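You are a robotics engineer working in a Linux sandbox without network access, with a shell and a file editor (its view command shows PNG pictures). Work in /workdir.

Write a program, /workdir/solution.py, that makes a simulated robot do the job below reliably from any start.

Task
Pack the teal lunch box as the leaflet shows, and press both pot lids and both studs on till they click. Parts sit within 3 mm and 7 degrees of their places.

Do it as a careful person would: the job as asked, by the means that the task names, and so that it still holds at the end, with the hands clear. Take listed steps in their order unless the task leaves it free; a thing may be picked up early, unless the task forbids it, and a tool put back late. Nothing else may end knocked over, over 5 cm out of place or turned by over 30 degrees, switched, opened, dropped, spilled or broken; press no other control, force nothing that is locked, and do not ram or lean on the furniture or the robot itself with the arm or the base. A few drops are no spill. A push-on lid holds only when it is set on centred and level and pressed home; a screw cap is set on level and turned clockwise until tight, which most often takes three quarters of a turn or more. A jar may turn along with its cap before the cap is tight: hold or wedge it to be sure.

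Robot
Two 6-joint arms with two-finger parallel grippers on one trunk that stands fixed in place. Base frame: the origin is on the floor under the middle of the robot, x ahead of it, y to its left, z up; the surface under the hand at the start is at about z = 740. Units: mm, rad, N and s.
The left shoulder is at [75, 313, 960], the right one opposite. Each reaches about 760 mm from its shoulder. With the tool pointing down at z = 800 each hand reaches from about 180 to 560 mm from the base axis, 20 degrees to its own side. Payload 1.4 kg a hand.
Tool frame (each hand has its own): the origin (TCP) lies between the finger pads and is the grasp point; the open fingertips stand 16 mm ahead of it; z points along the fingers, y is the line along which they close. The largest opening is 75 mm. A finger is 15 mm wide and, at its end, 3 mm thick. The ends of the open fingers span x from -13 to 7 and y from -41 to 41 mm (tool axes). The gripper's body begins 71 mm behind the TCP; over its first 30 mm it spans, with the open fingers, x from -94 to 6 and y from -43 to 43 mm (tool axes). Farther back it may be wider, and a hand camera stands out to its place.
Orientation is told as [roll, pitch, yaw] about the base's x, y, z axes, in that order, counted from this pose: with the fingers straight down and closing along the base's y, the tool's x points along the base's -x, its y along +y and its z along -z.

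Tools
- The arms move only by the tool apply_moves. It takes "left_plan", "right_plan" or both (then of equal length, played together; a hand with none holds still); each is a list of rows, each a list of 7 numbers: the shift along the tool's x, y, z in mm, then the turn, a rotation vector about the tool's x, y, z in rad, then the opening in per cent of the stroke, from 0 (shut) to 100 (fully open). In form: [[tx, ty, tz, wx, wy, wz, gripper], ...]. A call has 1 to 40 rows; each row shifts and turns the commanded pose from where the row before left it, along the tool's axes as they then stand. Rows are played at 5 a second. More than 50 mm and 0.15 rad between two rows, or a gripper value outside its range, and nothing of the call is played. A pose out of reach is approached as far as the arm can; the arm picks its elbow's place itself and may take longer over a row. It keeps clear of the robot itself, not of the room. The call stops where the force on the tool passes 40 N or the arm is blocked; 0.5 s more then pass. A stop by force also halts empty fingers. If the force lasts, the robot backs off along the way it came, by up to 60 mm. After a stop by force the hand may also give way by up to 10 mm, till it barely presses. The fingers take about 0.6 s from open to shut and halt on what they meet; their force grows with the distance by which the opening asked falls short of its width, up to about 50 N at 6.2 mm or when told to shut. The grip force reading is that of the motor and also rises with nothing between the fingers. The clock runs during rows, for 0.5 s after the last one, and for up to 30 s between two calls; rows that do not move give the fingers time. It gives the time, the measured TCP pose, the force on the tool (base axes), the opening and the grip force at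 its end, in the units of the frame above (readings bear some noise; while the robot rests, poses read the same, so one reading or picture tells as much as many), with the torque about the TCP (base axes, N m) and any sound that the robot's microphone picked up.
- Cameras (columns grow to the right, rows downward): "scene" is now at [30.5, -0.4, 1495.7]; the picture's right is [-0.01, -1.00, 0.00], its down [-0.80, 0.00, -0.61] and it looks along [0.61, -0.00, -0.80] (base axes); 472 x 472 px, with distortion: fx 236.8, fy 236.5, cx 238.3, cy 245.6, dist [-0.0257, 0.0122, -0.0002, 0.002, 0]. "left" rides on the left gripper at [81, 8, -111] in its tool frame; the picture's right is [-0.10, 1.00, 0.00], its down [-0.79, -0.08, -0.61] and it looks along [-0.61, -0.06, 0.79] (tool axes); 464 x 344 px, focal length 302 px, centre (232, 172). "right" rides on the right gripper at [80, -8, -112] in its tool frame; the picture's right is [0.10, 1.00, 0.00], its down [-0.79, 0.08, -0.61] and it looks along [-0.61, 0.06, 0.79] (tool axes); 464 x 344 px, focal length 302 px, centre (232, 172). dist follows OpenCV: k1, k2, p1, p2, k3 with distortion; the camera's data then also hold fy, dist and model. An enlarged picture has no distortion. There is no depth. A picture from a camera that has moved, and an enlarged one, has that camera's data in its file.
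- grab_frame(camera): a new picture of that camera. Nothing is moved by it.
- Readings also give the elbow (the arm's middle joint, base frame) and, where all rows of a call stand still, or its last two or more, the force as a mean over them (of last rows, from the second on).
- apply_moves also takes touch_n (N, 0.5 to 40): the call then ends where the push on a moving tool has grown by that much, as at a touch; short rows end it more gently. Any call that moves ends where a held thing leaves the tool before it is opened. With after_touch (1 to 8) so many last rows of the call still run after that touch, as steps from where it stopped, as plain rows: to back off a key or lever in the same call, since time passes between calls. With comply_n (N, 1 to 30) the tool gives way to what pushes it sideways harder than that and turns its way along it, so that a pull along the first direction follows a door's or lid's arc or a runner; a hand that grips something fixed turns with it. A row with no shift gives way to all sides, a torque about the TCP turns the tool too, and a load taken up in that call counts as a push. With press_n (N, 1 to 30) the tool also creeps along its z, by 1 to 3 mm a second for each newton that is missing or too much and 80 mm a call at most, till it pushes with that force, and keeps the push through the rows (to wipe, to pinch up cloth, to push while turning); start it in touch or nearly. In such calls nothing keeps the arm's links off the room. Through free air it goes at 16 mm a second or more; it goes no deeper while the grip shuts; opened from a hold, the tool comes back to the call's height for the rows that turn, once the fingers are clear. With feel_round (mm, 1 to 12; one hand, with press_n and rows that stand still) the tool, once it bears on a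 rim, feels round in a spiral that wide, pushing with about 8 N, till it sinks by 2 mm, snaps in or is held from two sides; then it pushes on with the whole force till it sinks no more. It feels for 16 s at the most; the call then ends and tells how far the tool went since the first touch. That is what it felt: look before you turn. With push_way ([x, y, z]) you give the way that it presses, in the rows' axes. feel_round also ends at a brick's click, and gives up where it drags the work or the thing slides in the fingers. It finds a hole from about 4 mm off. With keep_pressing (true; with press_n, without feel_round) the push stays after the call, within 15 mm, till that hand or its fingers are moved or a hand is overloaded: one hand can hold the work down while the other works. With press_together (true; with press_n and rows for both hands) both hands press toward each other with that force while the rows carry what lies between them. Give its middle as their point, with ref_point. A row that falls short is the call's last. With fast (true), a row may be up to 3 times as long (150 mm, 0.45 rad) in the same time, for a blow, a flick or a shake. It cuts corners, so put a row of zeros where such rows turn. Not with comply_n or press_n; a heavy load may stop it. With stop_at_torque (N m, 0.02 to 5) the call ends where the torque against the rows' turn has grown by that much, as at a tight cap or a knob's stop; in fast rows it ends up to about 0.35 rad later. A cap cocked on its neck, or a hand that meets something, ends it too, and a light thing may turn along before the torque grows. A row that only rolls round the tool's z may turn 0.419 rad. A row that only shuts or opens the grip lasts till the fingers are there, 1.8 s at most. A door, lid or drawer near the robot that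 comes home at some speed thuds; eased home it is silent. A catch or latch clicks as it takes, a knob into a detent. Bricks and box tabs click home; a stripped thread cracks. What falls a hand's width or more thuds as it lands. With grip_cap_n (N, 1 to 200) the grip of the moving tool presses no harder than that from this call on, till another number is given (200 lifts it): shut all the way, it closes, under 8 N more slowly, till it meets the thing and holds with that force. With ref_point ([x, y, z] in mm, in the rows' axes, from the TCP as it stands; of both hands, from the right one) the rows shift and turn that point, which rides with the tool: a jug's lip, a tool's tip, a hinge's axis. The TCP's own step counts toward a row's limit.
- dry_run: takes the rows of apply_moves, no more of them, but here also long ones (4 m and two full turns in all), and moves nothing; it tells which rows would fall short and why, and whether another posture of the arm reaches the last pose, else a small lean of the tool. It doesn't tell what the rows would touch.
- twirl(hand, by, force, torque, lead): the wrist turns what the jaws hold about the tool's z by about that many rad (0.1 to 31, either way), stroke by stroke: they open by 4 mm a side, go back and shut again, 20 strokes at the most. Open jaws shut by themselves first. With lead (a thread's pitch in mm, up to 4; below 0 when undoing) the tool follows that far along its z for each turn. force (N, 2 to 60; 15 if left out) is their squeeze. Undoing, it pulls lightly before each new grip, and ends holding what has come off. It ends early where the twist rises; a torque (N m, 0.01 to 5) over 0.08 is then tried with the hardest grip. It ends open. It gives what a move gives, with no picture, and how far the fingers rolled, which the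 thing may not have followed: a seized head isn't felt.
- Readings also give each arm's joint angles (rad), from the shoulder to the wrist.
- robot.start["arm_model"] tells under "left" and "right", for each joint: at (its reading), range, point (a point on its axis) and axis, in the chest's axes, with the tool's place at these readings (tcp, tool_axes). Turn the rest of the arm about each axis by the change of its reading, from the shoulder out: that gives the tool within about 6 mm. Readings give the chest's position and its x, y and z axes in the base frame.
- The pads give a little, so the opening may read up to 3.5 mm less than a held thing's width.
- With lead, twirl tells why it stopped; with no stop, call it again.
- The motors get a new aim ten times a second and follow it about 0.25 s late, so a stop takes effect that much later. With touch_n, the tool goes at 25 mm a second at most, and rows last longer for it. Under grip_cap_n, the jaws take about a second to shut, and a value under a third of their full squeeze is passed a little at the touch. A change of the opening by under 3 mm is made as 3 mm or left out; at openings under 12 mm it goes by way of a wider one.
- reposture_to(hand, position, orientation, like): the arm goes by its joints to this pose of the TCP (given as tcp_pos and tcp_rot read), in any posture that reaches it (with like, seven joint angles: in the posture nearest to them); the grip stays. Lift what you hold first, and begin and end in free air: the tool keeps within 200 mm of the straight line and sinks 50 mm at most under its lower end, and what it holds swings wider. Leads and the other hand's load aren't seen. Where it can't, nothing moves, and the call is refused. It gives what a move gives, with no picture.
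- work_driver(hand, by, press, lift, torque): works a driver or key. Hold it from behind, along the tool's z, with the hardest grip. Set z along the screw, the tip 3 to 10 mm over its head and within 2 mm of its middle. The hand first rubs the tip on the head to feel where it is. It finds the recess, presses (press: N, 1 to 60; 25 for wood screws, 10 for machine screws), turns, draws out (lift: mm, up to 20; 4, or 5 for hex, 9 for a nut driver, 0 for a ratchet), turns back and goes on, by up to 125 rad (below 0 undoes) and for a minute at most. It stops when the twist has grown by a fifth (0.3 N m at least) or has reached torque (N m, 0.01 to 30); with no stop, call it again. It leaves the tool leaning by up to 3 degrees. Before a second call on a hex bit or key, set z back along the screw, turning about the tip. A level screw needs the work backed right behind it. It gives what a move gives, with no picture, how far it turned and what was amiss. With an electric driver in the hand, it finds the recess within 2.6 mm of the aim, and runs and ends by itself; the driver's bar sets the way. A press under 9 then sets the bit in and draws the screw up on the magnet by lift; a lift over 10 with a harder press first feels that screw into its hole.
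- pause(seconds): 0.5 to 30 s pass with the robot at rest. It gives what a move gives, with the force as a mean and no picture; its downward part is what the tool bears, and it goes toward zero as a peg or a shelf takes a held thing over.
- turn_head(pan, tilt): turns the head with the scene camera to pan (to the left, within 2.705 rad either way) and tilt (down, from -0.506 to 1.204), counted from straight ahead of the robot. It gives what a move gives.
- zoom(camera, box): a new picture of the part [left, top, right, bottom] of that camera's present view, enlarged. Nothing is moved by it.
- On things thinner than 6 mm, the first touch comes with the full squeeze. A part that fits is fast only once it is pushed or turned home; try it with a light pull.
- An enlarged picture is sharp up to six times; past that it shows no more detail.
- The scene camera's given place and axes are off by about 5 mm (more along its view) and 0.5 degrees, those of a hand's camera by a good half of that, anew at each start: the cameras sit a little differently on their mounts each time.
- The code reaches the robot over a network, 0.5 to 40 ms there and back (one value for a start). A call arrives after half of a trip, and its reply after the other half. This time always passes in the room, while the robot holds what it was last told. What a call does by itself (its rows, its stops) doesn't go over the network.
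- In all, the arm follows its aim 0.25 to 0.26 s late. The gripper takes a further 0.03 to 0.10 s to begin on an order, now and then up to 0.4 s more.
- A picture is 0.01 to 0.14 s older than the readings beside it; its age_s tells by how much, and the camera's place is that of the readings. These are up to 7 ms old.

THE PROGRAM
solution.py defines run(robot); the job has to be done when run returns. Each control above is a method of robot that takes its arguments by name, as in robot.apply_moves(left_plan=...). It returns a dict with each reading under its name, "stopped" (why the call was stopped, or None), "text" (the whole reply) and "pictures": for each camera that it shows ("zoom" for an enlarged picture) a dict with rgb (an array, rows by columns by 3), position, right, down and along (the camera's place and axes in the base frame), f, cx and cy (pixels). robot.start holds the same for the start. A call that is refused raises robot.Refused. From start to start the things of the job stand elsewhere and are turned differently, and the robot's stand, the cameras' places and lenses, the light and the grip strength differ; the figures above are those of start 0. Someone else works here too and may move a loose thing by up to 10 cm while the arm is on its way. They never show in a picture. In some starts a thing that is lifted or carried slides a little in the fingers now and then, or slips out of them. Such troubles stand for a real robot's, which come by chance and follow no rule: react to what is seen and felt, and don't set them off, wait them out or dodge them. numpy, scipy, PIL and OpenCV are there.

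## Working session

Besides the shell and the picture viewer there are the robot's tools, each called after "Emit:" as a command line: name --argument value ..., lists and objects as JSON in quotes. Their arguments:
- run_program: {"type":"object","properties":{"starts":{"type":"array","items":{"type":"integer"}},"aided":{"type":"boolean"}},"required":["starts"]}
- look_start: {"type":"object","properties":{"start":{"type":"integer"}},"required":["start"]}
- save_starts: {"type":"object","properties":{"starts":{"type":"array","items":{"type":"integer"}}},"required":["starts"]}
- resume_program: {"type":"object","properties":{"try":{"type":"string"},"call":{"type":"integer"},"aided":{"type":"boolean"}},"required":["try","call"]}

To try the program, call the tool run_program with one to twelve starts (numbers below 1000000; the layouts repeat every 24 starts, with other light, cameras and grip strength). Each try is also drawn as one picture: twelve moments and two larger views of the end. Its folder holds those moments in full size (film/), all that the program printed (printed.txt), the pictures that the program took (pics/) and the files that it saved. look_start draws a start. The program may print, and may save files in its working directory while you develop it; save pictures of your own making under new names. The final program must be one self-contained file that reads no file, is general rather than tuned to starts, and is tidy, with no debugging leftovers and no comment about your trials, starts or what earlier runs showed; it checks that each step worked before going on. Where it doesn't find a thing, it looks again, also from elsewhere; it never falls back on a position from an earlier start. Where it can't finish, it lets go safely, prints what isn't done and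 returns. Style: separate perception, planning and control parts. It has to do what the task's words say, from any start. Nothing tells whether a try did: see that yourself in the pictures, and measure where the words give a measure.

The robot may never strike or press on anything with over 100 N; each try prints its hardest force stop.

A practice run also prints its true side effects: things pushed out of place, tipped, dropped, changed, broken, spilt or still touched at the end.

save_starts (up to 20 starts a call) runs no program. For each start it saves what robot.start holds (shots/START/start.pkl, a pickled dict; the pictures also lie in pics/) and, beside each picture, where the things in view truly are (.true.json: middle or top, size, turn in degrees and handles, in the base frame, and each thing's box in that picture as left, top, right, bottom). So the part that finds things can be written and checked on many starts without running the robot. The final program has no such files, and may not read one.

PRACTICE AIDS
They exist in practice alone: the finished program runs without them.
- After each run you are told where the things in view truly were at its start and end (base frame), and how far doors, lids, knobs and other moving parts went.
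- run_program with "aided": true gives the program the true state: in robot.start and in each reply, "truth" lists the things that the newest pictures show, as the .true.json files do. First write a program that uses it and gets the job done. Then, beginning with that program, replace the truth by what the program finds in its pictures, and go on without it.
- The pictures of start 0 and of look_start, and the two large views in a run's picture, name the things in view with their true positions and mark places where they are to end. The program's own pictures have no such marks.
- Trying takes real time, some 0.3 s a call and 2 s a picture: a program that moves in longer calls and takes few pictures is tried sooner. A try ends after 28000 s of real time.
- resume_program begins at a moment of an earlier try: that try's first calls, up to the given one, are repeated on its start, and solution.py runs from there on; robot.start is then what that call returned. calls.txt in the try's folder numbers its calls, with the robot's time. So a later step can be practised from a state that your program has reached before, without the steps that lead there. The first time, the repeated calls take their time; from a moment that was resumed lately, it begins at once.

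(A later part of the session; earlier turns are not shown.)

```bash
cd /workdir; cat dev/tr.sh dev/sum.sh; ls runs/028_start15 runs/028_start15/* | head -40; cat dev/tail.py
```

```text
#!/bin/bash
# tr.sh RUN [width] [from-seat] : trace without looks that went well
awk -v s="== ${3:-0} " 'index($0,s)==1{p=1} p' /workdir/runs/$1/trace.txt | grep -v "^  File\|^     \|^$\|survey#\|lost: \[\]" | awk '!/look#/ || /False/ || /lunbox:[0-3]?[0-9]n[0-9][0-9]/' | grep -v "grip_cap_n\|settle x" | sed 's/cam[0-9./]* //; s/fooboa:[0-9nd]* *//; s/lidboa:[0-9nd]* *//' | cut -c1-${2:-260}
#!/bin/bash
# sum.sh RUN... : one line per carry
for r in "$@"; do echo "#### $r"; python3 - $r <<'P'
import sys,re
out=[]
for l in open(f'/workdir/runs/{sys.argv[1]}/trace.txt'):
    l=l.rstrip()
    if l.startswith('=='): out.append('\n'+re.sub(r'^== | t=.*','',l)+':')
    elif l.startswith('  take'): m=re.search(r'(left|right) at (\[.*\]) (w\d+) lean(\d+) skew(\S+) cost(\S+) ?(VIA)?',l);out.append(f" {m[1][0]} {m[3]} L{m[4]}"+('' if m[5]=='0/0' else ' s'+m[5])+(' VIA' if m[7] else ''))
    elif l.startswith('   insert'): out.append(' X'*l.count(' X')+('' if 'True' in l[-6:] else ' insFAIL'))
    elif l.startswith('   press') or 'heard' in l and '>' in l:
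        F=re.findall(r'F(-?\d+)',l)
        if 'heard' in l: out.append(f' snapF{F[0]}')
        if l.endswith('False'): out.append(' NOSNAP '+' '.join(F))
    elif l.startswith('  sits'): v=[float(x) for x in re.findall(r'-?\d+\.\d*',l)];out.append(f" {'ok' if 'True' in l else 'OFF'}({v[0]},{v[1]}"+(f',z{v[2]}' if abs(v[2])>.6 else '')+(f',a{max(map(abs,v[3:]))}' if max(map(abs,v[3:]))>1.5 else '')+')')
    elif l.startswith('  inspect') and '|' in l: out.append(' '+l[l.index('|'):])
    elif re.search('RECOV|TROUBLE|GIVE|SCOUT|HANDOVER|search (?!...lunbox)|END|^time|thud|Error|lost: \\[.[a-z]',l): out.append(' {'+l.strip()[:150]+'}')
    elif 'held[False' in l: out.append(' heldFalse#'+re.search(r'#(\d+)',l)[1])
    elif 'held[True' in l:
        v=[float(x) for x in re.findall(r'-?\d+\.\d*',re.search(r'held\[True \S+ \[(.*?)\]',l)[1])]
        if max(map(abs,v))>4: out.append(' slid#'+re.search(r'#(\d+)',l)[1]+str(v).replace(' ',''))
print(''.join(out).strip().replace('\n',' ## '))
P
done
runs/028_start15/calls.txt
runs/028_start15/film.png
runs/028_start15/log.pkl
runs/028_start15/printed.txt
runs/028_start15/solution.py
runs/028_start15/trace.txt

runs/028_start15:
calls.txt
film
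film.png
log.pkl
pics
printed.txt
solution.py
trace.txt

runs/028_start15/film:
00_0s.png
01_54s.png
02_82s.png
03_109s.png
04_136s.png
05_170s.png
06_214s.png
07_264s.png
08_326s.png
09_410s.png
10_515s.png
11_635s.png

runs/028_start15/pics:
420_zoom.json
420_zoom.png
421_zoom.json
421_zoom.png
422_zoom.json
422_zoom.png
423_zoom.json
423_zoom.png


# ---- development only ----
import pickle, time, base64, traceback, re, zlib
np.set_printoptions(precision=1, suppress=True, linewidth=200)
TRACE, CALLS, LOOKS, CHECKS = [], [], {}, {}
JOB = None
SLIP, SLIPS = [None], {}
def say(*a): TRACE.append(' '.join(map(str, a)))
def short(t):
    same = [u for u in JOB.world.things if u.kind.name == t.kind.name]
    return ''.join(w[:3] for w in t.kind.name.split()) + (str(same.index(t)) if len(same) > 1 else '')
class Spy:
    def __init__(s, robot, n=0): s.robot, s.n, s.start, s.Refused, s.t, s.truth = robot, n, robot.start, robot.Refused, 0, None
    def __getattr__(s, name):
        def call(**kw):
            r = None
            if name == 'apply_moves' and SLIP[0] is not None:
                h = 'left' if 'left_plan' in kw else 'right'; arm = JOB.arms[h]; rows = kw[h + '_plan']
                if arm.load is not None and rows[0][6] == 0:
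                    if SLIP[0] < len(rows):
                        k = SLIP[0]; SLIP[0] = None; wide = min(100, (arm.load.width + 7) / .75)
                        s.robot.apply_moves(**{h + '_plan': rows[:k] + [x[:6] + [wide] for x in rows[k:k + 3]]})
                        r = s.robot.apply_moves(**{h + '_plan': [[0] * 7] * 2}); r['stopped'] = 'TEST: the held thing left the tool'
                    else: SLIP[0] -= len(rows)
            r = r or getattr(s.robot, name)(**kw); s.n += 1
            d = {k: v for k, v in r.items() if k != 'pictures'}
            d.update(call=name, kw=kw, n=s.n, pictures={c: {k: v for k, v in p.items() if k != 'rgb'} for c, p in r.get('pictures', {}).items()})
            if r.get('pictures'): s.truth = r.get('truth')
            CALLS.append(d); s.t = r.get('time', s.t)
            if name == 'apply_moves':
                h = 'left' if 'left_plan' in kw else 'right'; o = {k: v for k, v in kw.items() if not k.endswith('_plan') and k != 'push_way'}
                extra = [l for l in r['text'].split('\n') if l.strip() and not re.match(r'(time|left|right|chest|head pan|.*stops so far)', l) and l != r['stopped']]
                if o or extra or r['stopped']: say(f'   #{s.n} {r["time"]}s', o, 'w', r[h + '_gripper_width'], 'g', r[h + '_grasp_force'], 'F', r[h + '_ft_force'], 'STOP ' + r['stopped'] if r['stopped'] else '', ' | '.join(extra)[:420])
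            return r
        return call
def snapshot(j):
    T = j.world.things
    return pickle.loads(pickle.dumps(dict(things=[{k: v for k, v in vars(t).items() if k != 'kind'} for t in T],
        mounts={h: {k: v for k, v in vars(a.mount).items() if k != 'kinematics'} for h, a in j.arms.items()},
        arms={h: {**{k: v for k, v in vars(a).items() if k not in ('robot', 'mount', 'load')}, 'load': None if a.load is None else T.index(a.load)} for h, a in j.arms.items()},
        over=None if j.eyes.overview is None else (j.eyes.overview.rgb.shape, j.eyes.overview.focal, j.eyes.overview.centre, j.eyes.overview.pose), leeway=list(j.leeway.values()),
        unclear=[T.index(t) for t in j.eyes.unclear], head=vars(j.eyes.head), tints=j.eyes.tints, done={LEAFLET.index(s): T.index(t) for s, t in j.done.items() if t in T},
        start={**{k: v for k, v in j.robot.start.items() if k.endswith(('_tcp_pos', '_tcp_rot', '_width'))}, 'pictures': {c: {k: v for k, v in p.items() if k != 'rgb'} for c, p in j.robot.start['pictures'].items()}})))
def restore(robot, S):
    global JOB
    S = pickle.loads(pickle.dumps(S)); robot.start = {**S['start'], 'left_ft_force': [0, 0, 0], 'right_ft_force': [0, 0, 0]}; JOB = j = Job(robot); T = j.world.things
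    for t, d in zip(T, S['things']): vars(t).update(d)
    for h, a in j.arms.items():
        vars(a.mount).update(S['mounts'][h]); vars(a).update(S['arms'][h]); a.load = None if a.load is None else T[a.load]
    vars(j.eyes.head).update(S['head']); j.eyes.tints = S['tints']; j.done = {LEAFLET[s]: T[t] for s, t in S['done'].items()}
    if S.get('over'): j.eyes.overview = View(np.zeros(S['over'][0], np.uint8), *S['over'][1:])
    j.leeway.update(zip(LEAFLET, S.get('leeway', [])))
    for t, d in zip(T, S['things']):
        if 'handled' not in d: t.handled = t.spot is not None
    j.eyes.unclear = {T[k] for k in S.get('unclear', [])}; j.world.assemble()
    return j
def wrap(cls, name):
    def deco(f):
        old = getattr(cls, name); setattr(cls, name, lambda self, *a, **k: f(old, self, *a, **k))
    return deco
def deg(d): return np.r_[d[:3], np.degrees(d[3:])]
@wrap(World, 'follow')
def _(old, w, view, mount, things):
    before = {t: t.pose for t in things}; c = mount.camera(mount.state); fits = old(w, view, mount, things)
    TRACE[-1] += ' cam%.1f/%.1f ' % gap(view.pose, c) + ' '.join(f'{short(t)}:{f.quality * 100:.0f}' + (f'n{f.count}' if f.quality < .5 else '') + ('d%.0f' % gap(t.pose, before[t])[0] if gap(t.pose, before[t])[0] > 1.5 else '') for t, f in fits.items() if f.count >= 10)
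    return fits
@wrap(Eyes, 'follow_load')
def _(old, e, view, tool, thing, w):
    g = thing.grip; FITS.clear(); r = old(e, view, tool, thing, w); TRACE[-1] += f' held[{r} {"/".join(FITS)} {deg(difference(thing.grip, g))}]'; return r
FITS = []; _best = best_fit
def best_fit(*a): f = _best(*a); FITS.append('%.0f' % (f.quality * 100)); return f
@wrap(Eyes, 'look')
def _(old, e, arm, *a, **k):
    n = e.robot.n + 1; LOOKS[n] = dict(state=snapshot(JOB), hand=arm.hand, k={x: getattr(y, 'hand', y) for x, y in k.items()}); say(f'  look#{n} {arm.hand[0]}'); t = time.process_time(); i = len(TRACE) - 1
    r = old(e, arm, *a, **k); LOOKS[n]['after'] = snapshot(JOB)
    if time.process_time() - t > 1: TRACE[i] += ' (%.1fs)' % (time.process_time() - t)
    if arm.load is not None: TRACE[i] += error(arm.load, arm.pose @ arm.load.grip)
    return r
NAMES = {'teal lunch box': 'lunch box', 'ham sandwich': 'sandwich', 'cheese block': 'cheese', 'cucumber chunk': 'cucumber', 'clear lunch box lid': 'clear lid', 'press stud': 'stud'}
BOXTRUE = [None]
def middle(t, T): c = (BOX if t is JOB.world.box else t.kind).corners; return apply(T, (c.min(0) + c.max(0)) / 2)
def error(t, T):
    """estimate minus truth, both from the box's middle, in the base's axes"""
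    truth = getattr(JOB.robot, 'truth', None)
    if not isinstance(truth, list) or T is None or JOB.world.box.pose is None: return ''
    box = [u for u in truth if u['name'] == 'teal lunch box']; BOXTRUE[0] = box[0] if box else BOXTRUE[0]
    same = [u for u in truth if NAMES.get(u['name'], u['name']) == t.kind.name]
    if not same or BOXTRUE[0] is None: return ''
    rel = middle(t, T) - middle(JOB.world.box, JOB.world.box.pose); u = min(same, key=lambda u: np.linalg.norm(rel - np.array(u['centre']) + BOXTRUE[0]['centre']))
    return f' ERR{rel - np.array(u["centre"]) + BOXTRUE[0]["centre"]} tilt {slant(T):.0f}/{u["tilt"]}'
@wrap(Eyes, 'inspect')
def _(old, e, thing):
    n = e.robot.n + 1; LOOKS[n] = dict(state=snapshot(JOB), hand='scene', thing=e.world.things.index(thing)); say(f'  inspect#{n}'); r = old(e, thing); TRACE[-1] += error(thing, thing.pose); return r
@wrap(Job, 'review')
def _(old, j):
    say('== review'); r = old(j)
    for t in j.world.known():
        if t.kind.soft: s = min((s for s in LEAFLET if s.kind is t.kind), key=lambda s: gap(j.goal(s), t.pose)[0]); TRACE[-1] += f' | {short(t)} {(inverse(j.goal(s)) @ t.pose)[:2, 3]}'
    return r
@wrap(Eyes, 'survey')
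def _(old, e):
    n = e.robot.n + 1; LOOKS[n] = dict(state=snapshot(JOB), hand='scene'); say(f'  survey#{n}'); t = time.process_time(); r = old(e); LOOKS[n]['after'] = snapshot(JOB)
    say('   lost:', [short(t) for t in e.world.lost()], '%.1fs' % (time.process_time() - t)); return r
@wrap(Search, 'find')
def _(old, w, things):
    lost = [t for t in things if t.pose is None]; old(w, things)
    if 0 < len(lost) < 4: say('   search', [(short(t), None if t.pose is None else t.pose[:3, 3].round()) for t in lost])
@wrap(Job, 'carry')
def _(old, j, seat):
    SLIP[0] = SLIPS.pop(LEAFLET.index(seat), None); CHECKS[j.robot.n] = snapshot(j); say(f'== {LEAFLET.index(seat)} {seat} @{j.robot.n} t={j.robot.t}'); save(); return old(j, seat)
@wrap(Job, 'take')
def _(old, j, arm, thing, leg):
    say(f'  take {short(thing)} {arm.hand} at {thing.pose[:3, 3].round()} w{leg.width:.0f} lean{np.degrees(np.arccos(-(thing.pose @ leg.grasp)[2, 2])):.0f} skew{leg.skew}/{leg.swing} cost{leg.cost:.1f}', '' if leg.direct else 'VIA')
    return old(j, arm, thing, leg)
@wrap(Job, 'put_in')
def _(old, j, arm, seat, turned):
    thing = arm.load; r = old(j, arm, seat, turned)
    if r and thing.pose is not None: G = thing.kind.likest(j.goal(seat), thing.pose); B = inverse(j.world.box.pose); say('  sits', j.sits(thing, seat), deg(difference(B @ thing.pose, B @ G)))
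    return r
@wrap(Job, 'recover')
def _(old, j):
    loads = [a.load for a in j.arms.values() if a.load is not None]; old(j)
    for t in loads:
        true = [(u['centre'], u['tilt']) for u in (j.robot.truth or []) if NAMES.get(u['name'], u['name']) == t.kind.name]
        say('  RECOVERED', short(t), 'held' if t.grip is not None else None if t.pose is None else f'{t.pose[:3, 3].round()} {slant(t.pose):.0f}{error(t, t.pose)}', true if t.pose is None else '')
@wrap(Eyes, 'reconsider')
def _(old, e, t):
    r = old(e, t)
    if r: say('  RECONSIDERED', short(t), t.pose[2, :3].round(1), error(t, t.pose))
    return r
@wrap(Job, 'scout')
def _(old, j, things):
    if any(t.pose is None for t in things): say('  SCOUT', [short(t) for t in things if t.pose is None])
    return old(j, things)
@wrap(Trouble, '__init__')
def _(old, t, *a): say('  TROUBLE', *a); old(t, *a)
@wrap(Arm, 'settle')
def _(old, a, T, tol, **k):
    n = a.robot.n; r = old(a, T, tol, **k)
    if a.robot.n - n > 2 or a.miss(T) > tol: say(f'   settle x{a.robot.n - n} miss {a.miss(T):.1f}/{tol}')
    return r
@wrap(Arm, 'press')
def _(old, a, T):
    say('   press'); a.watch = T; r = old(a, T); a.watch = None; TRACE[-1] += f' -> {r}'; return r
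@wrap(Arm, 'insert')
def _(old, a, T, *p):
    n = len(CALLS); say('   insert'); a.watch = T; r = old(a, T, *p); a.watch = None; TRACE[-1] += f' -> {r}'; return r
@wrap(Job, 'place')
def _(old, j, a, target):
    say('   place'); i = len(TRACE) - 1; r = old(j, a, target)
    say(f'   -> {r} lag', a.lag(target()).mean(0)); return r
@wrap(Arm, 'lower')
def _(old, a, *p):
    r = old(a, *p); TRACE[-1] += '' if r else ' X'; return r
@wrap(Planner, 'change_of_grip')
def _(old, p, *a):
    r = old(p, *a); say('  stopover', None if r[0] is None else r[0][:3, 3].round(), '' if r[1] is None else f'HANDOVER w{r[1].width:.0f} cost{r[1].cost:.1f}'); return r
@wrap(Arm, 'move')
def _(old, a, *p, **k):
    r = old(a, *p, **k); T = getattr(a, 'watch', None)
    if T is not None:
        P = a.lowest(T).mean(0); d = apply(a.pose, P) - apply(T, P)
        TRACE[-1] += ' %.0f>%.1f(%.1f,%.1f)F%.0f' % (a.height(T) + (a.aim - a.reading)[2, 3], a.height(T), d[0], d[1], r[a.hand + '_ft_force'][2])
    return r
def save():
    open('trace.txt', 'w').write('\n'.join(TRACE) + '\n'); pickle.dump(dict(calls=CALLS, looks=LOOKS, checks=CHECKS), open('log.pkl', 'wb'))
@wrap(Job, 'prepare')
def _(old, j):
    r = old(j)
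    if r and EXTRA == 1:
        arm = j.use('left'); T = shift(680, j.world.box.pose[1, 3] + 25, 905) @ spin(EY, -66) @ pose(DOWN); j.travel(arm, T); arm.move([T]); j.robot.grab_frame(camera='left')
        for v in (20, 70, 120):
            for u in (90, 160, 230, 300): j.robot.zoom(camera='left', box=[u, v, u + 78, v + 58])
    return r
def run(robot):
    global JOB
    spy = Spy(robot, RESUME[0] if RESUME else 0)
    if DROPS:
        rng = np.random.default_rng(int(abs(robot.start['pictures']['scene']['position'][0]) * 1000)); seats = [k for k in (ONLY or range(16)) if k < UPTO]
        SLIPS.update({int(k): int(rng.integers(3, 19)) for k in rng.permutation(seats)[:DROPS]}); say('drops', SLIPS)
    try:
        if RESUME: job = restore(spy, pickle.loads(zlib.decompress(base64.b64decode(RESUME[1]))))
        else: JOB = job = Job(spy)
        if EXTRA == 2: job.eyes.face_table(); job.clear(); LOOKS[spy.n + 1] = dict(state=snapshot(JOB), hand='scene'); job.eyes.enlarged(block((140, 780), (-620, 720), (TABLE, TABLE + 50)), 3.75); return
        if RESUME: job.prepare = lambda: True
        unpack = job.world.unpack; job.world.unpack = lambda t: unpack(t) if t in job.world.things else None
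        if UPTO < 14 or ONLY or RESUME and len(job.done) > 13: job.review = lambda: True
        job.done.update({s: Thing(s.kind) for k, s in enumerate(LEAFLET) if s not in job.done and (k >= UPTO or ONLY and k not in ONLY)})
        old = job.persist; job.ATTEMPTS = 7; failed = []
        def persist(step, *a):
            if a and a[0] in failed: job.done[a[0]] = Thing(a[0].kind, packed=a[0].pose)
            r = old(step, *a)
            if not r and a and len(failed) < 3: say('GIVE UP', a[0]); failed.append(a[0]); print('GAVE UP', a[0]); old(job.retire); job.done[a[0]] = Thing(a[0].kind, packed=a[0].pose); return True
            return r
        job.persist = persist
        if not job.do(): say('END NOT DONE'); print('Not done:', [str(s) for s in LEAFLET if s not in job.done])
    except Exception as e:
        say('END', traceback.format_exc()[-900:]); print('Not done:', repr(e))
    finally:
        say('time', spy.t, 'cpu', round(time.process_time())); save()
```

```bash
cd /workdir; cut -c1-260 runs/028_start15/trace.txt | grep -v "grip_cap\|settle x" | head -90
```

```text
== 9 red pot @382 t=0
  survey#383 cam0.0/0.0 lunbox:62 fooboa:78 lidboa:72 clelid:90 yelpot:74 redpotlid:94 yelpotlid:88 stu0:86 stu1:86
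   search [('redpot', array([324., 487., 766.]))]
   lost: [] 5.5s
  take redpot left at [324. 487. 766.] w52 lean0 skew0/0 cost5.6 VIA
  look#392 l cam0.9/0.4 fooboa:91d2 redpot:60
   search [('redpot', array([323., 486., 764.]))]
  RECONSIDERED redpot [ 1. -0.  0.]  ERR[-3.4 -0.5 -1.9] tilt 3/90
== 9 red pot @392 t=463.7
  take redpot left at [323. 486. 764.] w52 lean3 skew0/0 cost5.5 VIA
  look#394 l cam0.3/0.0 fooboa:87 redpot:75
   search [('redpot', array([323., 486., 764.]))]
  look#403 l held[True 67/68 [-0.5 -0.3  0.4  0.  -1.5 -0.1]] cam0.3/0.1 fooboa:89 ERR[-2.4 -0.2 -1.9] tilt 12/90
  stopover [290.   1. 766.] 
  look#405 l held[True 58/60 [-0.  -0.1  0.1  0.  -0.2 -0.1]] cam0.0/0.0  ERR[-1.7  0.6 -1. ] tilt 0/86
  inspect#412 cam0.1/0.0 lunbox:63 lidboa:91d2 redpot:79d6 redpotlid:93 ERR[-0.6 -0.7  0.2] tilt 0/90
== 9 red pot @412 t=492.3
  take redpot right at [296.   3. 766.] w52 lean37 skew0/0 cost2.4 
  look#414 r cam3.5/0.6 lunbox:55 redpot:86
   search [('redpot', array([297.,   3., 766.]))]
  look#423 r held[True 83 [-0.4 -0.  -0.1 -0.1  0.2  0.1]] cam0.0/0.0  ERR[0.6 0.3 1.3] tilt 1/89
  look#425 r held[True 75 [ 0.2  0.   0.2 -0.   0.5  0. ]] cam1.1/0.3 lunbox:71 ERR[-1.6 -1.  -0.1] tilt 1/179
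  look#430 r held[True 78 [ 0.  -0.  -0.1  0.   0.   0. ]] cam0.5/0.1 lunbox:62 ERR[-1.4 -2.1  0.1] tilt 0/180
   insert 12>12.4(-1.3,-0.1)F2 8>8.1(-0.6,-1.0)F1 4>4.0(-0.7,-0.2)F2 -0>0.2(-0.5,-0.1)F6 -2>-0.4(0.0,-0.6)F11 -> True
  inspect#439 cam0.0/0.0 lunbox:63 lidboa:91 fooboa:71d3 redpot:48n97 ERR[-1.7 -0.7  0.2] tilt 0/180
   search [('redpot', array([426., -12., 773.]))]
  sits False [-0.7 -6.3  8.4 -5.  -0.3  0. ]
== 9 red pot @439 t=526.1
  take redpot right at [426. -12. 773.] w52 lean5 skew0/0 cost0.7 
  look#441 r cam0.6/0.2 lunbox:73 redpot:61d9 lidboa:74 redpotlid:88
  look#451 r held[True 60/62 [ 0.6  0.4  0.7 -0.5 -0.2  0. ]] cam0.7/0.1 lunbox:73 lidboa:69 redpotlid:81 ERR[-1.5  2.4  1.4] tilt 4/180
  look#453 r held[True 60/67 [-0.1  0.1  0.2 -0.2  0.   0. ]] cam0.6/0.2 lunbox:71 ERR[-0.  -2.7  0.3] tilt 0/177
  look#456 r held[True 66/69 [-0.2  0.2  0.2  0.   0.4  0. ]] cam0.2/0.1 lunbox:67 ERR[-0.2 -2.4  0.6] tilt 1/176
   insert 14>11.8(-0.5,-0.8)F0 10>9.8(1.1,-1.1)F0 6>6.9(0.2,-0.7)F1 2>2.5(0.6,-1.9)F0 -2>1.1(0.2,-1.8)F3 -> True
  inspect#465 cam0.0/0.0 lunbox:65 lidboa:91 fooboa:71 redpot:47n95 ERR[-0.  -2.3  0.2] tilt 0/180
   search [('redpot', array([425., -13., 774.]))]
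  sits False [-0.1 -7.5  8.8 -5.  -0.6  0. ]
== 9 red pot @465 t=567.1
  take redpot left at [425. -13. 774.] w52 lean4 skew0/0 cost0.7 
  look#467 l cam1.0/0.2 lunbox:61 lidboa:77d3 redpot:61d12 redpotlid:75d2 yelpotlid:82
== 9 red pot @467 t=579.3
  take redpot right at [431. -12. 764.] w52 lean13 skew0/0 cost0.8 
  look#470 r cam1.0/0.2 lunbox:73 redpot:53
  look#478 r held[True 65/69 [-0.6 -0.8 -1.1  2.1 -0.1 -0.6]] cam0.4/0.1 lunbox:81d2 ERR[-0.8 -1.7 -0.1] tilt 4/180
  look#480 r held[True 69/72 [ 0.2 -0.2 -0.5  0.6  0.  -0.1]] cam0.4/0.1 lunbox:72 ERR[-1.  -1.1  0.4] tilt 1/177
  look#483 r held[True 70 [ 0.1 -0.1 -0.2  0.6  0.2 -0.2]] cam0.5/0.1 lunbox:70d2 ERR[-0.5 -0.7  0.2] tilt 1/176
   insert 12>13.5(0.3,-0.4)F0 8>9.5(-0.5,-0.1)F1 4>5.3(-0.9,-1.2)F0 -0>0.7(-0.9,-1.0)F2 -2>-0.1(-0.4,-0.0)F1 -> True
  inspect#494 cam0.0/0.0 lunbox:65 lidboa:91d2 fooboa:72 redpot:48n98 ERR[-0.9 -0.9  0.2] tilt 0/180
   search [('redpot', array([426., -13., 773.]))]
  sits False [-0.3 -5.9  8.2 -4.8 -0.6  0. ]
== 9 red pot @494 t=616.4
  take redpot left at [426. -13. 773.] w52 lean4 skew0/0 cost0.7 
  look#496 l cam0.3/0.1 lunbox:60 lidboa:71d2 redpot:63d11 yelpotlid:74
GIVE UP red pot
time 634.7 cpu 42
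```

View /workdir/runs/028_start15/film.png

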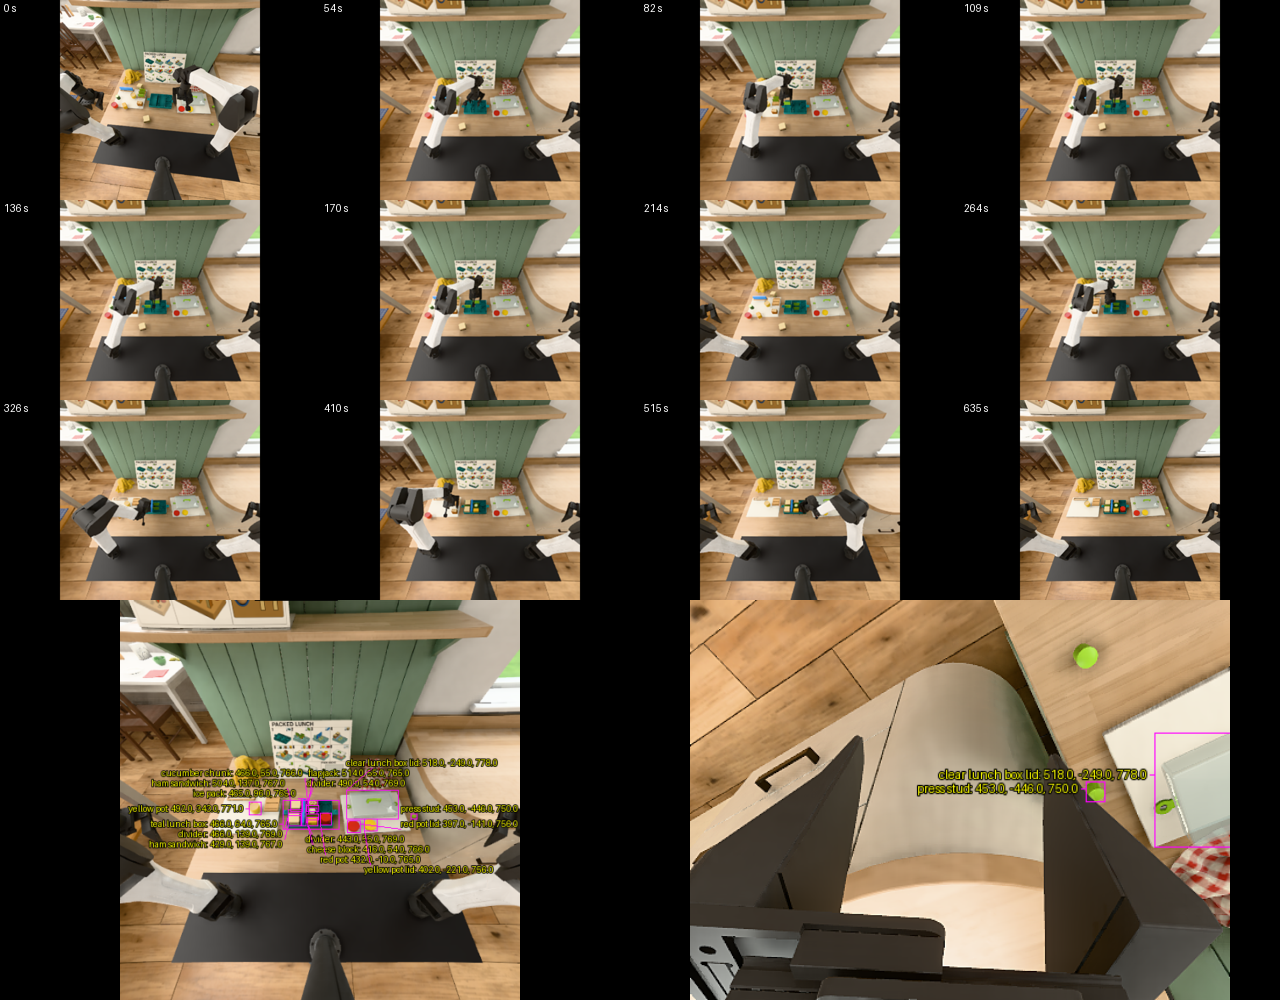

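```bash
cd /workdir; cat src/c_parts.py src/f_eyes.py
```

```text
# ----------------------------------------------------------------------------------------------
# The parts, as convex pieces in their own axes (mm)
# ----------------------------------------------------------------------------------------------

TABLE = 740.0
ROUND = 24  # a round part is treated as having this many like sides


@dataclass(eq=False)
class Kind:
    """Shape, colours and handling of one kind of thing."""
    name: str
    size: tuple  # of the block or cylinder about the origin that the fingers take
    colours: str  # the names of those that its surface shows
    sides: int = 2  # how many turns about z leave it looking the same
    two_way: bool = True  # the same upside down
    topples: bool = True  # may lie on its side or its top even before it is handled
    squeeze: float = 25.0  # N
    outlines: list = field(default_factory=list)  # (corners, colour, style of the edge)
    solids: list = field(default_factory=list)  # (Solid, colour)
    seats: list = field(default_factory=list)  # (kind, pose) of what it is made to hold

    def solid(self, corners, colour=None):
        self.solids.append((Solid(corners), colour))
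        return self

    def outline(self, corners, colour, style="outer"):
        self.outlines.append((corners, colour, style))
        return self

    def piece(self, corners, colour):
        return self.solid(corners, colour).outline(corners, colour)

    def joined(self, parts):
        """The kind of thing that this one makes with other kinds in their poses on it."""
        whole = replace(self, outlines=list(self.outlines), solids=list(self.solids))
        for kind, T in parts:
            whole.outlines += [(apply(T, corners), colour, style) for corners, colour, style in kind.outlines]
            whole.solids += [(Solid(apply(T, solid.corners)), colour) for solid, colour in kind.solids]
        return whole

    def squashed(self, axis, share):
        """The same, pressed to a share of its width along an axis."""
        return replace(self, outlines=[], solids=[]).joined([(self, pose(np.eye(3) - (1 - share) * np.outer(axis, axis)))])

    @cached_property
    def corners(self):
        points = np.vstack([solid.corners for solid, _ in self.solids])
        return points[ConvexHull(points).vertices]

    @cached_property
    def skin(self):
        return np.vstack([surface_points(solid.corners, np.clip(self.radius / 8, 5, 10)) for solid, _ in self.solids])

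    @property
    def soft(self):
        return self.squeeze == GENTLE

    @cached_property
    def radius(self):
        return np.linalg.norm(self.corners, axis=1).max()

    @cached_property
    def symmetries(self):
        return np.array([spin(EZ, 360 * k / self.sides) @ spin(EX, flip)
                         for flip in (0, 180)[:1 + self.two_way] for k in range(self.sides)])

    @cached_property
    def rests(self):
        """The ways in which it can lie on a level top, upright first."""
        lying = [spin(EX, 90)] + [spin(EY, 90)] * (self.sides == 2) + [spin(EX, 180)] * (not self.two_way)
        return [T for T in [np.eye(4)] + lying if self.steadiness(T) > 0.15]

    def steadiness(self, T):
        """Its least width over its height, in a pose."""
        sizes = np.ptp(apply(T, self.corners), axis=0)
        return sizes[:2].min() / sizes[2]

    def odds(self, T):
        """A handicap for a pose in which a thing that stands steady is not upright."""
        if T[2, 2] > 0.5:
            return 0.0
        return -0.06 * (self.steadiness(np.eye(4)) > 0.5) if self.topples else -0.15

    def standing(self, T, level):
        """T raised or lowered so that the thing's lowest point is at that level."""
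        return raised(T, level - apply(T, self.corners)[:, 2].min())

    def likest(self, goal, T):
        """Of all poses in which the thing looks as it does at the goal, the nearest to T."""
        goal = max(goal @ self.symmetries, key=lambda other: np.sum(other[:3, :3] * T[:3, :3]))
        return pose(turn_onto(T[:3, 2], goal[:3, 2]) @ T[:3, :3], goal[:3, 3]) if self.sides == ROUND else goal


def brick(name, size, colour, edge, **traits):
    return Kind(name, size, colour, **traits).piece(block(*map(both, size), edge), colour)


def drum(name, width, height, colour, edge, **traits):
    kind = Kind(name, (width, width, height), colour, sides=ROUND, **traits)
    return kind.piece(cylinder(width / 2, both(height), edge, count=36), colour)


def make_sandwich():
    kind = Kind("sandwich", (52, 52, 46), "crumb ham green", sides=4, squeeze=GENTLE)
    kind.piece(block(both(51), both(51), both(12), 2.0), "bread glare")
    for way in (-1, 1):
        kind.piece(block(both(51), both(51), sorted((way * 11, way * 23)), 3.1), "bread glare")
        kind.piece(np.vstack([rectangle(both(width), both(width), way * z, 1.0)
                              for width, z in ((53, 6.2), (53, 7.8), (52, 10.7))]), "ham green")
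        kind.outline(rectangle(both(49.4), both(49.4), way * 22.15, 2.2), "bread glare", "crease")
    return kind


def make_flapjack():
    kind = Kind("flapjack", (48, 32, 43), "brown", two_way=False, squeeze=GENTLE)
    return kind.piece(block(*map(both, kind.size), 3.0), "brown crumb")


def make_cucumber():
    kind = drum("cucumber", 34.7, 44, "green pale", 0.0, squeeze=GENTLE)
    return kind.outline(ring(15.7, 22.05), "pale").outline(ring(15.7, -22.05), "pale")


def make_pot(colour, filling):
    kind = Kind(colour + " pot", (52, 52, 42), f"{colour} {filling}", ROUND, two_way=False, topples=False, squeeze=15.0)
    kind.piece(np.vstack([ring(26, 21), ring(24.7, -20), ring(23.7, -21)]), colour)
    return kind.outline(ring(24.3, 21.05), kind.colours, "crease")


def make_pot_lid(colour):
    return drum(colour + " pot lid", 58, 12, colour, 0.8, two_way=False, topples=False, squeeze=35.0)


def make_stud():
    kind = Kind("stud", (20, 20, 20), "lime", sides=ROUND, two_way=False, squeeze=40.0)
    kind.piece(np.vstack([ring(r, z, 24) for r, z in ((10.5, 3), (10.5, 7.6), (7.5, 9.1), (3, 10))]), "lime green")
    kind.piece(cylinder(9.3, (-10, 3), count=24), "lime green")
    return kind.outline(ring(4.5, -10.05, 24), "lime", "dark")


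def make_lid():
    """The clear lid; its origin is in the middle of the handle's bar."""
    kind = Kind("clear lid", (68.7, 13.2, 11.2), "lime", two_way=False, topples=False, squeeze=45.0)
    kind.piece(block(both(69.8), both(13.6), both(11.6), 3.3), "lime")
    kind.solid(block(both(217), both(146), (-LID_DROP, -19.6)), "clear")
    for way in (-1, 1):
        kind.piece(block(sorted((way * 25.1, way * 34.9)), both(13.6), (-19.6, -4.6), 1.0), "lime")
        kind.piece(cylinder(12, (-LID_DROP, EYELET - LID_DROP), centre=(way * PEG_X, 0), count=24), "lime")
    return kind


def make_box():
    """The lunch box; its origin is on the table under its middle, and x points to the pots' end."""
    kind = Kind("lunch box", (217.8, 146, RIM), "teal", sides=1, two_way=False, topples=False)
    shell = [rectangle(both(217.8 - 2 * inset), both(146 - 2 * inset), z, 6.0)
             for z, inset in ((0, 7), (0.9, 3.5), (3.5, 0.9), (7, 0), (RIM - 1.2, 0), (RIM, 1.2))]
    kind.outline(np.vstack(shell), "teal")
    kind.outline(rectangle(both(211.9), both(140.6), RIM, 1.0), "teal", "dark")
    kind.solid(block(both(215), both(144), (0, FLOOR)), "teal")
    for x in (-41.9, -22.9, 42.1):
        kind.solid(block((x - 1.4, x + 1.4), both(141), (0, PARTITION)), "teal")
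        kind.outline(rectangle((x - 1.4, x + 1.4), both(142), PARTITION), "teal", "bright")
    for way in (-1, 1):
        kind.solid(block(sorted((way * 105.9, way * 108.8)), both(144), (0, RIM)), "teal")
        kind.solid(block(both(215), sorted((way * 70.3, way * 73)), (0, RIM)), "teal")
        kind.piece(block(sorted((way * 107.6, way * 135)), both(27.4), (RIM - 5, RIM), 1.0, 1.5), "teal")
        kind.piece(np.vstack([cylinder(3.9, (RIM, PEG - 2), centre=(way * PEG_X, 0), count=16),
                              ring(2.6, PEG, 16, (way * PEG_X, 0))]), "teal")
        kind.outline(ring(30.3, COLLAR, centre=(POT_X, way * POT_Y)), "teal", "bright")
        kind.outline(ring(26.5, COLLAR, centre=(POT_X, way * POT_Y)), "teal", "dark")
        rings = np.array([ring(r, z, 10, (POT_X, way * POT_Y)) for r in (27.9, 30.3) for z in (FLOOR, COLLAR)])
        for k in range(10):
            kind.solid(rings[:, (k - 1, k)].reshape(-1, 3), "teal")
    return kind


def make_board(name, sides):
    kind = Kind(name, (308.6, 228, BOARD), "white", sides=sides, two_way=False, topples=False)
    return kind.piece(block(both(308.6), both(228), (0, BOARD), 1.0), "white")


def make_food_board():
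    """The board with the dividers' rack and the ice pack's stand."""
    kind = make_board("food board", sides=1)
    kind.piece(block((75.5, 149.2), (3.8, 96.2), (BOARD, 22.8)), "wood")
    kind.piece(block((-134.4, 15.2), (74.8, 102), (BOARD, 20.5)), "wood")
    kind.seats = [(DIVIDER, shift(112, y, 35)) for y in (15, 50, 85)] + [(ICE_PACK, shift(-60, 88.5, 35))]
    return kind


GENTLE = 3.5  # N, a squeeze that leaves no dent in soft food
FLOOR, COLLAR, PARTITION, RIM, PEG = 4.0, 15.6, 32.4, 34.0, 49.7  # heights in the box
BOARD, PEG_X, POT_X, POT_Y, LID_DROP, EYELET = 10.0, 122.1, 74.7, 35.0, 50.4, 3.8

DIVIDER = brick("divider", (60, 2.8, 49.4), "lime", 0.8)
ICE_PACK = brick("ice pack", (137.5, 14.8, 50), "blue", 3.0, squeeze=40.0)
CHEESE = replace(brick("cheese", (48, 32, 44), "yellow bread", 2.0, squeeze=GENTLE), colours="yellow butter")
SANDWICH, CUCUMBER, FLAPJACK = make_sandwich(), make_cucumber(), make_flapjack()
RED_POT, YELLOW_POT = make_pot("red", "jam"), make_pot("yellow", "bread")
RED_LID, YELLOW_LID = make_pot_lid("red"), make_pot_lid("yellow")
STUD, CLEAR_LID, BOX = make_stud(), make_lid(), make_box()
FOOD_BOARD, LID_BOARD = make_food_board(), make_board("lid board", sides=2)


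@dataclass(eq=False)
class Seat:
    """The place of one part, in the box or on the part in another seat."""
    kind: Kind
    pose: np.ndarray
    entry: float = 0.0  # of a close fit: how far above its place the part is first guided
    snap: float = 0.0  # of a push fit: how far above its place it begins to bear
    base: "Seat" = None

    def __str__(self):
        return self.kind.name

    @property
    def place(self):
        """Its pose in the box."""
        return self.pose if self.base is None else self.base.pose @ self.pose


def seat_in_box(kind, x, y, entry=0.0, yaw=0.0, level=FLOOR, snap=0.0):
    return Seat(kind, kind.standing(shift(x, y, 0) @ spin(EZ, yaw), level), entry, snap)


POTS = [seat_in_box(kind, POT_X, y, entry=11.6) for kind, y in ((RED_POT, -POT_Y), (YELLOW_POT, POT_Y))]
CONTENTS = [
    *(seat_in_box(DIVIDER, x, y, entry=30) for x, y in ((-74.6, 0), (9.6, 24), (9.6, -24))),
    seat_in_box(ICE_PACK, -32.4, 0, entry=30, yaw=90),
    *(seat_in_box(SANDWICH, -74.5, y) for y in (36.8, -36.8)),
    *(seat_in_box(kind, 9.6, y) for kind, y in ((CHEESE, -48), (CUCUMBER, 0), (FLAPJACK, 48))),
    *POTS,
    *(Seat(lid, shift(0, 0, 18), 9.0, 2.0, pot) for lid, pot in zip((RED_LID, YELLOW_LID), POTS)),
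]
LEAFLET = CONTENTS + [
    seat_in_box(CLEAR_LID, 0, 0, entry=16, level=RIM),
    *(seat_in_box(STUD, x, 0, entry=12, level=RIM + EYELET, snap=4.0) for x in (-PEG_X, PEG_X)),
]

COUNTER = np.array([(x, y, z) for z in (TABLE, 905) for x, y in (  # the kitchen's worktop, from the table's middle
    (500, -532), (20, -532), (-55, -550), (-112, -585), (-152, -650), (-175, -760), (-175, -1200), (500, -1200))])
PLATFORM = block((-200, 152), (-480, 480), (815, 895))  # the slab that carries the arms

# A finger from tip to root, in the tool's axes: z, least x, most x, inner face, outer face (y beyond the opening).
FINGER = np.array([(16, -3.5, 5.35, 0.2, 2.05), (14.5, -4.1, 6.15, -0.35, 2.65), (11, -5.4, 4.95, -0.9, 4.05),
                   (6, -10.4, 4.9, -0.75, 5.0), (0, -16.5, 4.9, -0.55, 6.05), (-8, -24.2, 5.2, 0.0, 7.15),
                   (-14, -29.4, 5.9, 0.3, 8.35), (-22, -35.9, 6.1, 0.7, 11.6), (-32, -44, 6.1, 1.1, 15.7),
                   (-42, -52.2, 5.75, 1.55, 20.4), (-50, -58.8, 4.55, 1.9, 24.4)])
PALM = block((-94, 7), both(128), (-135, -52))
CAMERA = np.vstack([rectangle((0, x), both(44), z) for x, z in ((84, -94), (104, -120), (104, -135))])
WRIST = cylinder(45, (-215, -135), centre=(-44, 0), count=12)
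STROKE = 75.0


def fingers(width, slices=(0, 2, 4, 6, 8, 10)):
    """The pieces of both fingers between those slices, at an opening."""
    return [np.array([(x, way * (width / 2 + y), z) for z, x0, x1, y0, y1 in FINGER[first:last + 1]
                      for x in (x0, x1) for y in (y0, y1)])
            for way in (-1, 1) for first, last in itertools.pairwise(slices)]


def make_fingertips():
    kind = Kind("fingertips", (60, STROKE, 40), "black")
    for piece in fingers(STROKE, range(8)):
        kind.piece(piece, "black")
    return kind


FINGERTIPS = make_fingertips()


# ----------------------------------------------------------------------------------------------
# Perception: taking pictures and learning from them
# ----------------------------------------------------------------------------------------------

PINCH = 9.0  # how far ahead of the TCP the pads bear
HELD = spread_of((1.5, 0.6, 1.5), (2, 1, 2))  # about the pads, in the tool's axes
TURNED = spread_of(0, (0, 3, 0))  # more, for what lay aslant or has met an edge
SLID = spread_of((4, 1, 4), (3, 10, 3))


class Eyes:
    def __init__(self, robot, world):
        self.robot, self.world = robot, world
        self.head = Mount(spread_of((0.01, 0.01, 8), (0.6, 0.6, 0.001)))  # its other errors merely shift the frame
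        self.tints = {camera: [] for camera in ("scene", *HANDS)}
        self.overview, self.last = None, None  # the scene camera's plain view, and the newest near view
        self.fits = {}  # of the things in that view
        self.missed = set()  # things that a hand's picture should have shown, since the last survey
        self.unclear = set()  # things that were missed though they had not moved

    def view(self, camera, picture, mount):
        """A picture with its colours balanced and its camera placed."""
        rgb, tints = picture["rgb"], self.tints[camera]
        tint = table_tint(rgb[:, rgb.shape[1] // 4:-rgb.shape[1] // 4] if camera == "scene" else rgb)
        tints += [] if tint is None else [tint]
        gain = TABLE_TINT / np.median(tints, axis=0) if tints else 1.0
        view = View(np.float32(rgb * gain), picture["f"], np.array([picture["cx"], picture["cy"]]),
                    mount.camera(mount.state))
        view.screen(robot_solids([PLATFORM]))
        return view

    def face_table(self):
        self.robot.turn_head(pan=0.0, tilt=1.0)
        picture = self.robot.grab_frame(camera="scene")["pictures"]["scene"]
        self.overview = View(picture["rgb"], picture["f"], np.array([picture["cx"], picture["cy"]]), given_pose(picture))

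    def enlarged(self, points, times):
        """One picture of the scene camera, enlarged so many times, that takes in all the points."""
        side = len(self.overview.rgb)
        pixels, size = self.overview.project(points)[0].clip(0, side), int(side / times)
        starts = []
        for low, high in zip(pixels.min(axis=0), pixels.max(axis=0)):
            count = max(int(np.ceil((high - low - 8) / (size - 8))), 1)
            firsts = np.linspace(low, high - size, count) if count > 1 else np.array([(low + high - size) / 2])
            starts.append([int(first) for first in firsts.clip(0, side - size)])
        picture = stitch([self.robot.zoom(camera="scene", box=[u, v, u + size, v + size])["pictures"]["zoom"]
                          for v in starts[1] for u in starts[0]])
        self.head.given = given_pose(picture)
        return self.view("scene", picture, self.head)

    def survey(self):
        """Check all places from above, and search for what is lost. The arms must be out of the way."""
        world, view = self.world, self.enlarged(block((140, 780), (-620, 720), (TABLE, TABLE + 50)), 3.75)
        if not world.known():
            for thing in world.fixtures:  # one by one, as the bare board's outline also fits the other
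                Search(world, view, spread_of((0, 0, 10), 0.6)).find([thing])
            for thing in world.known():
                thing.pose, thing.spread = thing.kind.standing(levelled(thing.pose), TABLE), LYING_FLAT
        for thing in world.known():
            thing.spread = thing.spread + 2 * JOGGED
        for thing, fit in world.follow(view, self.head, world.known()).items():
            if fit.count > 25 and fit.quality < 0.3:
                thing.lose(thing.pose)
        self.unclear |= self.missed & set(world.known())
        self.missed = set()
        Search(world, view).find(world.lost())

    def inspect(self, thing):
        """Look closely from above at a thing, or at the box if it is there. Gives the things that are borne out."""
        box = self.world.box
        subject = box if box.pose is not None and gap(box.pose, thing.pose)[0] < box.kind.radius + 10 else thing
        return self.learn(self.enlarged(apply(subject.pose, subject.kind.corners), 5.6), self.head)

    def look(self, arm, gauge=False, partner=None, grip=True):
        """Learn from a hand's picture, in which a partner's hand may show. Gives the things that it bears out."""
        mount = arm.mount
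        picture = self.robot.grab_frame(camera=arm.hand)["pictures"][arm.hand]
        mount.arrive(mount.kinematics.joints(given_pose(picture) @ inverse(arm.given_eye)))
        view = self.view(arm.hand, picture, mount)
        if gauge:
            self.gauge(view, mount)
        tool, seen = view.pose @ inverse(mount.eye), set()
        view.screen(robot_solids([PALM, *fingers(arm.gape)], tool))
        if partner is not None:
            view.screen(robot_solids([PALM, CAMERA, *fingers(partner.gape)], partner.pose))
        if arm.load is not None:
            seen |= {arm.load} if grip and self.follow_load(view, tool, arm.load, arm.width) else set()
            view.screen(placed_solids(arm.load.kind, tool @ arm.load.grip))
        return seen | self.learn(view, mount)

    def learn(self, view, mount):
        fits = self.world.follow(view, mount, self.in_sight(view))
        self.missed |= {thing for thing, fit in fits.items() if fit.count > 70 and fit.quality < 0.2} - self.unclear
        self.last, self.fits = view, fits
        return {thing for thing, fit in fits.items() if fit.sound}

    def reconsider(self, thing):
        """Tells whether the newest picture shows a thing resting on another side, where that is easily mistaken."""
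        believed, spread = thing.pose, thing.spread
        if thing.kind not in (CHEESE, FLAPJACK, STUD) and (thing.kind.topples or believed[2, 2] > 0.5):
            return False
        thing.pose = thing.spot = None
        Search(self.world, self.last, hints=[Guess(believed, spread + JOGGED, 0.03 + thing.kind.odds(believed))]).find([thing])
        if thing.pose is not None:
            distance, angle = gap(thing.kind.likest(thing.pose, believed), believed)
            if distance < 12 and angle > 45:
                return True
        thing.pose, thing.spread = believed, spread
        return False

    def in_sight(self, view):
        """The known things that are near and in a picture, the best landmarks first."""
        def nearness(thing):
            pixels, _ = view.project(view.in_front(apply(thing.pose, thing.kind.corners)))
            inside = (len(pixels) and (pixels.max(axis=0) > 20).all()
                      and (pixels.min(axis=0) < np.array(view.rgb.shape[1::-1]) - 20).all())
            return np.linalg.norm(thing.pose[:3, 3] - view.eye) - thing.kind.radius if inside else np.inf

        near = sorted((thing for thing in self.world.known() if nearness(thing) < view.focal), key=nearness)[:9]
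        return sorted(near, key=lambda thing: thing is not self.world.box)

    def gauge(self, view, mount):
        """Refine the camera's place on the tool from the outline of the open fingers."""
        alone = View(view.rgb, view.focal, view.centre, mount.eye)
        alone.screen(robot_solids([PALM, *fingers(STROKE, (7, 8, 10))]))
        fit = best_fit(alone, FINGERTIPS, np.eye(4), mount.eye_spread, [], 6)
        if fit.quality > 0.4:
            mount.eye = inverse(fit.pose) @ mount.eye
            mount.eye_spread = np.linalg.inv(np.linalg.inv(mount.eye_spread) + 0.1 * fit.information)
            view.pose = mount.camera(mount.state)

    def follow_load(self, view, tool, thing, opening):
        """Refine how a thing sits in the fingers. Tells whether it is seen there."""
        kind, expected, pinch = thing.kind, tool @ thing.grip, apply(tool, PINCH * EZ)
        if kind.soft:
            kind = kind.squashed(thing.grip[1, :3], np.clip((opening + 0.3) / thing.width, 0.7, 1))
        A = lever(expected[:3, 3] - pinch) @ block_diag(tool[:3, :3], tool[:3, :3])
        down, others = np.r_[tool[:3, 1] * tool[2, 1] - EZ, 0, 0, 0], self.world.solids()  # the way it would slide
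        spread, slack = A @ (thing.spread + 0.03 * HELD) @ A.T, A @ SLID @ A.T + 50 * np.outer(down, down)
        fit = best_fit(view, kind, expected, A @ (HELD + thing.spread) @ A.T / 1.5, others, 3)
        if fit.quality < 0.7:
            slid = best_fit(view, kind, nudged(expected, 5 * down), slack, others, 16)
            gripped = (np.abs(apply(inverse(slid.pose), pinch)) < np.array(kind.size) / 2 + 6).all()
            if gripped and slid.sound and slid.support > fit.support + 0.12 * fit.count:
                fit, spread = slid, spread + slack
        if fit.quality < 0.35:
            return False
        T, after, misfit = blended(expected, spread, fit)
        if misfit > 20:
            T, after, _ = blended(expected, spread + slack, fit)
        thing.grip, thing.spread = inverse(tool) @ T, np.linalg.solve(A, np.linalg.solve(A, after).T)
        return True


def blended(expected, spread, fit):
    """The pose and spread that agree best with a prior and a fit, and how far those disagree.

    The errors of an outline's points are not independent, and are larger where few of them are borne out.
    """
    trust, stiffness = 0.003 + 0.05 * window(fit.quality, 0.85, 1, 0.45) ** 2, np.linalg.inv(spread)
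    offset, after = difference(expected, fit.pose), np.linalg.inv(trust * fit.information + stiffness)
    step = after @ (trust * fit.pull + stiffness @ offset)
    return nudged(fit.pose, step), after, offset @ stiffness @ (offset - step)
```

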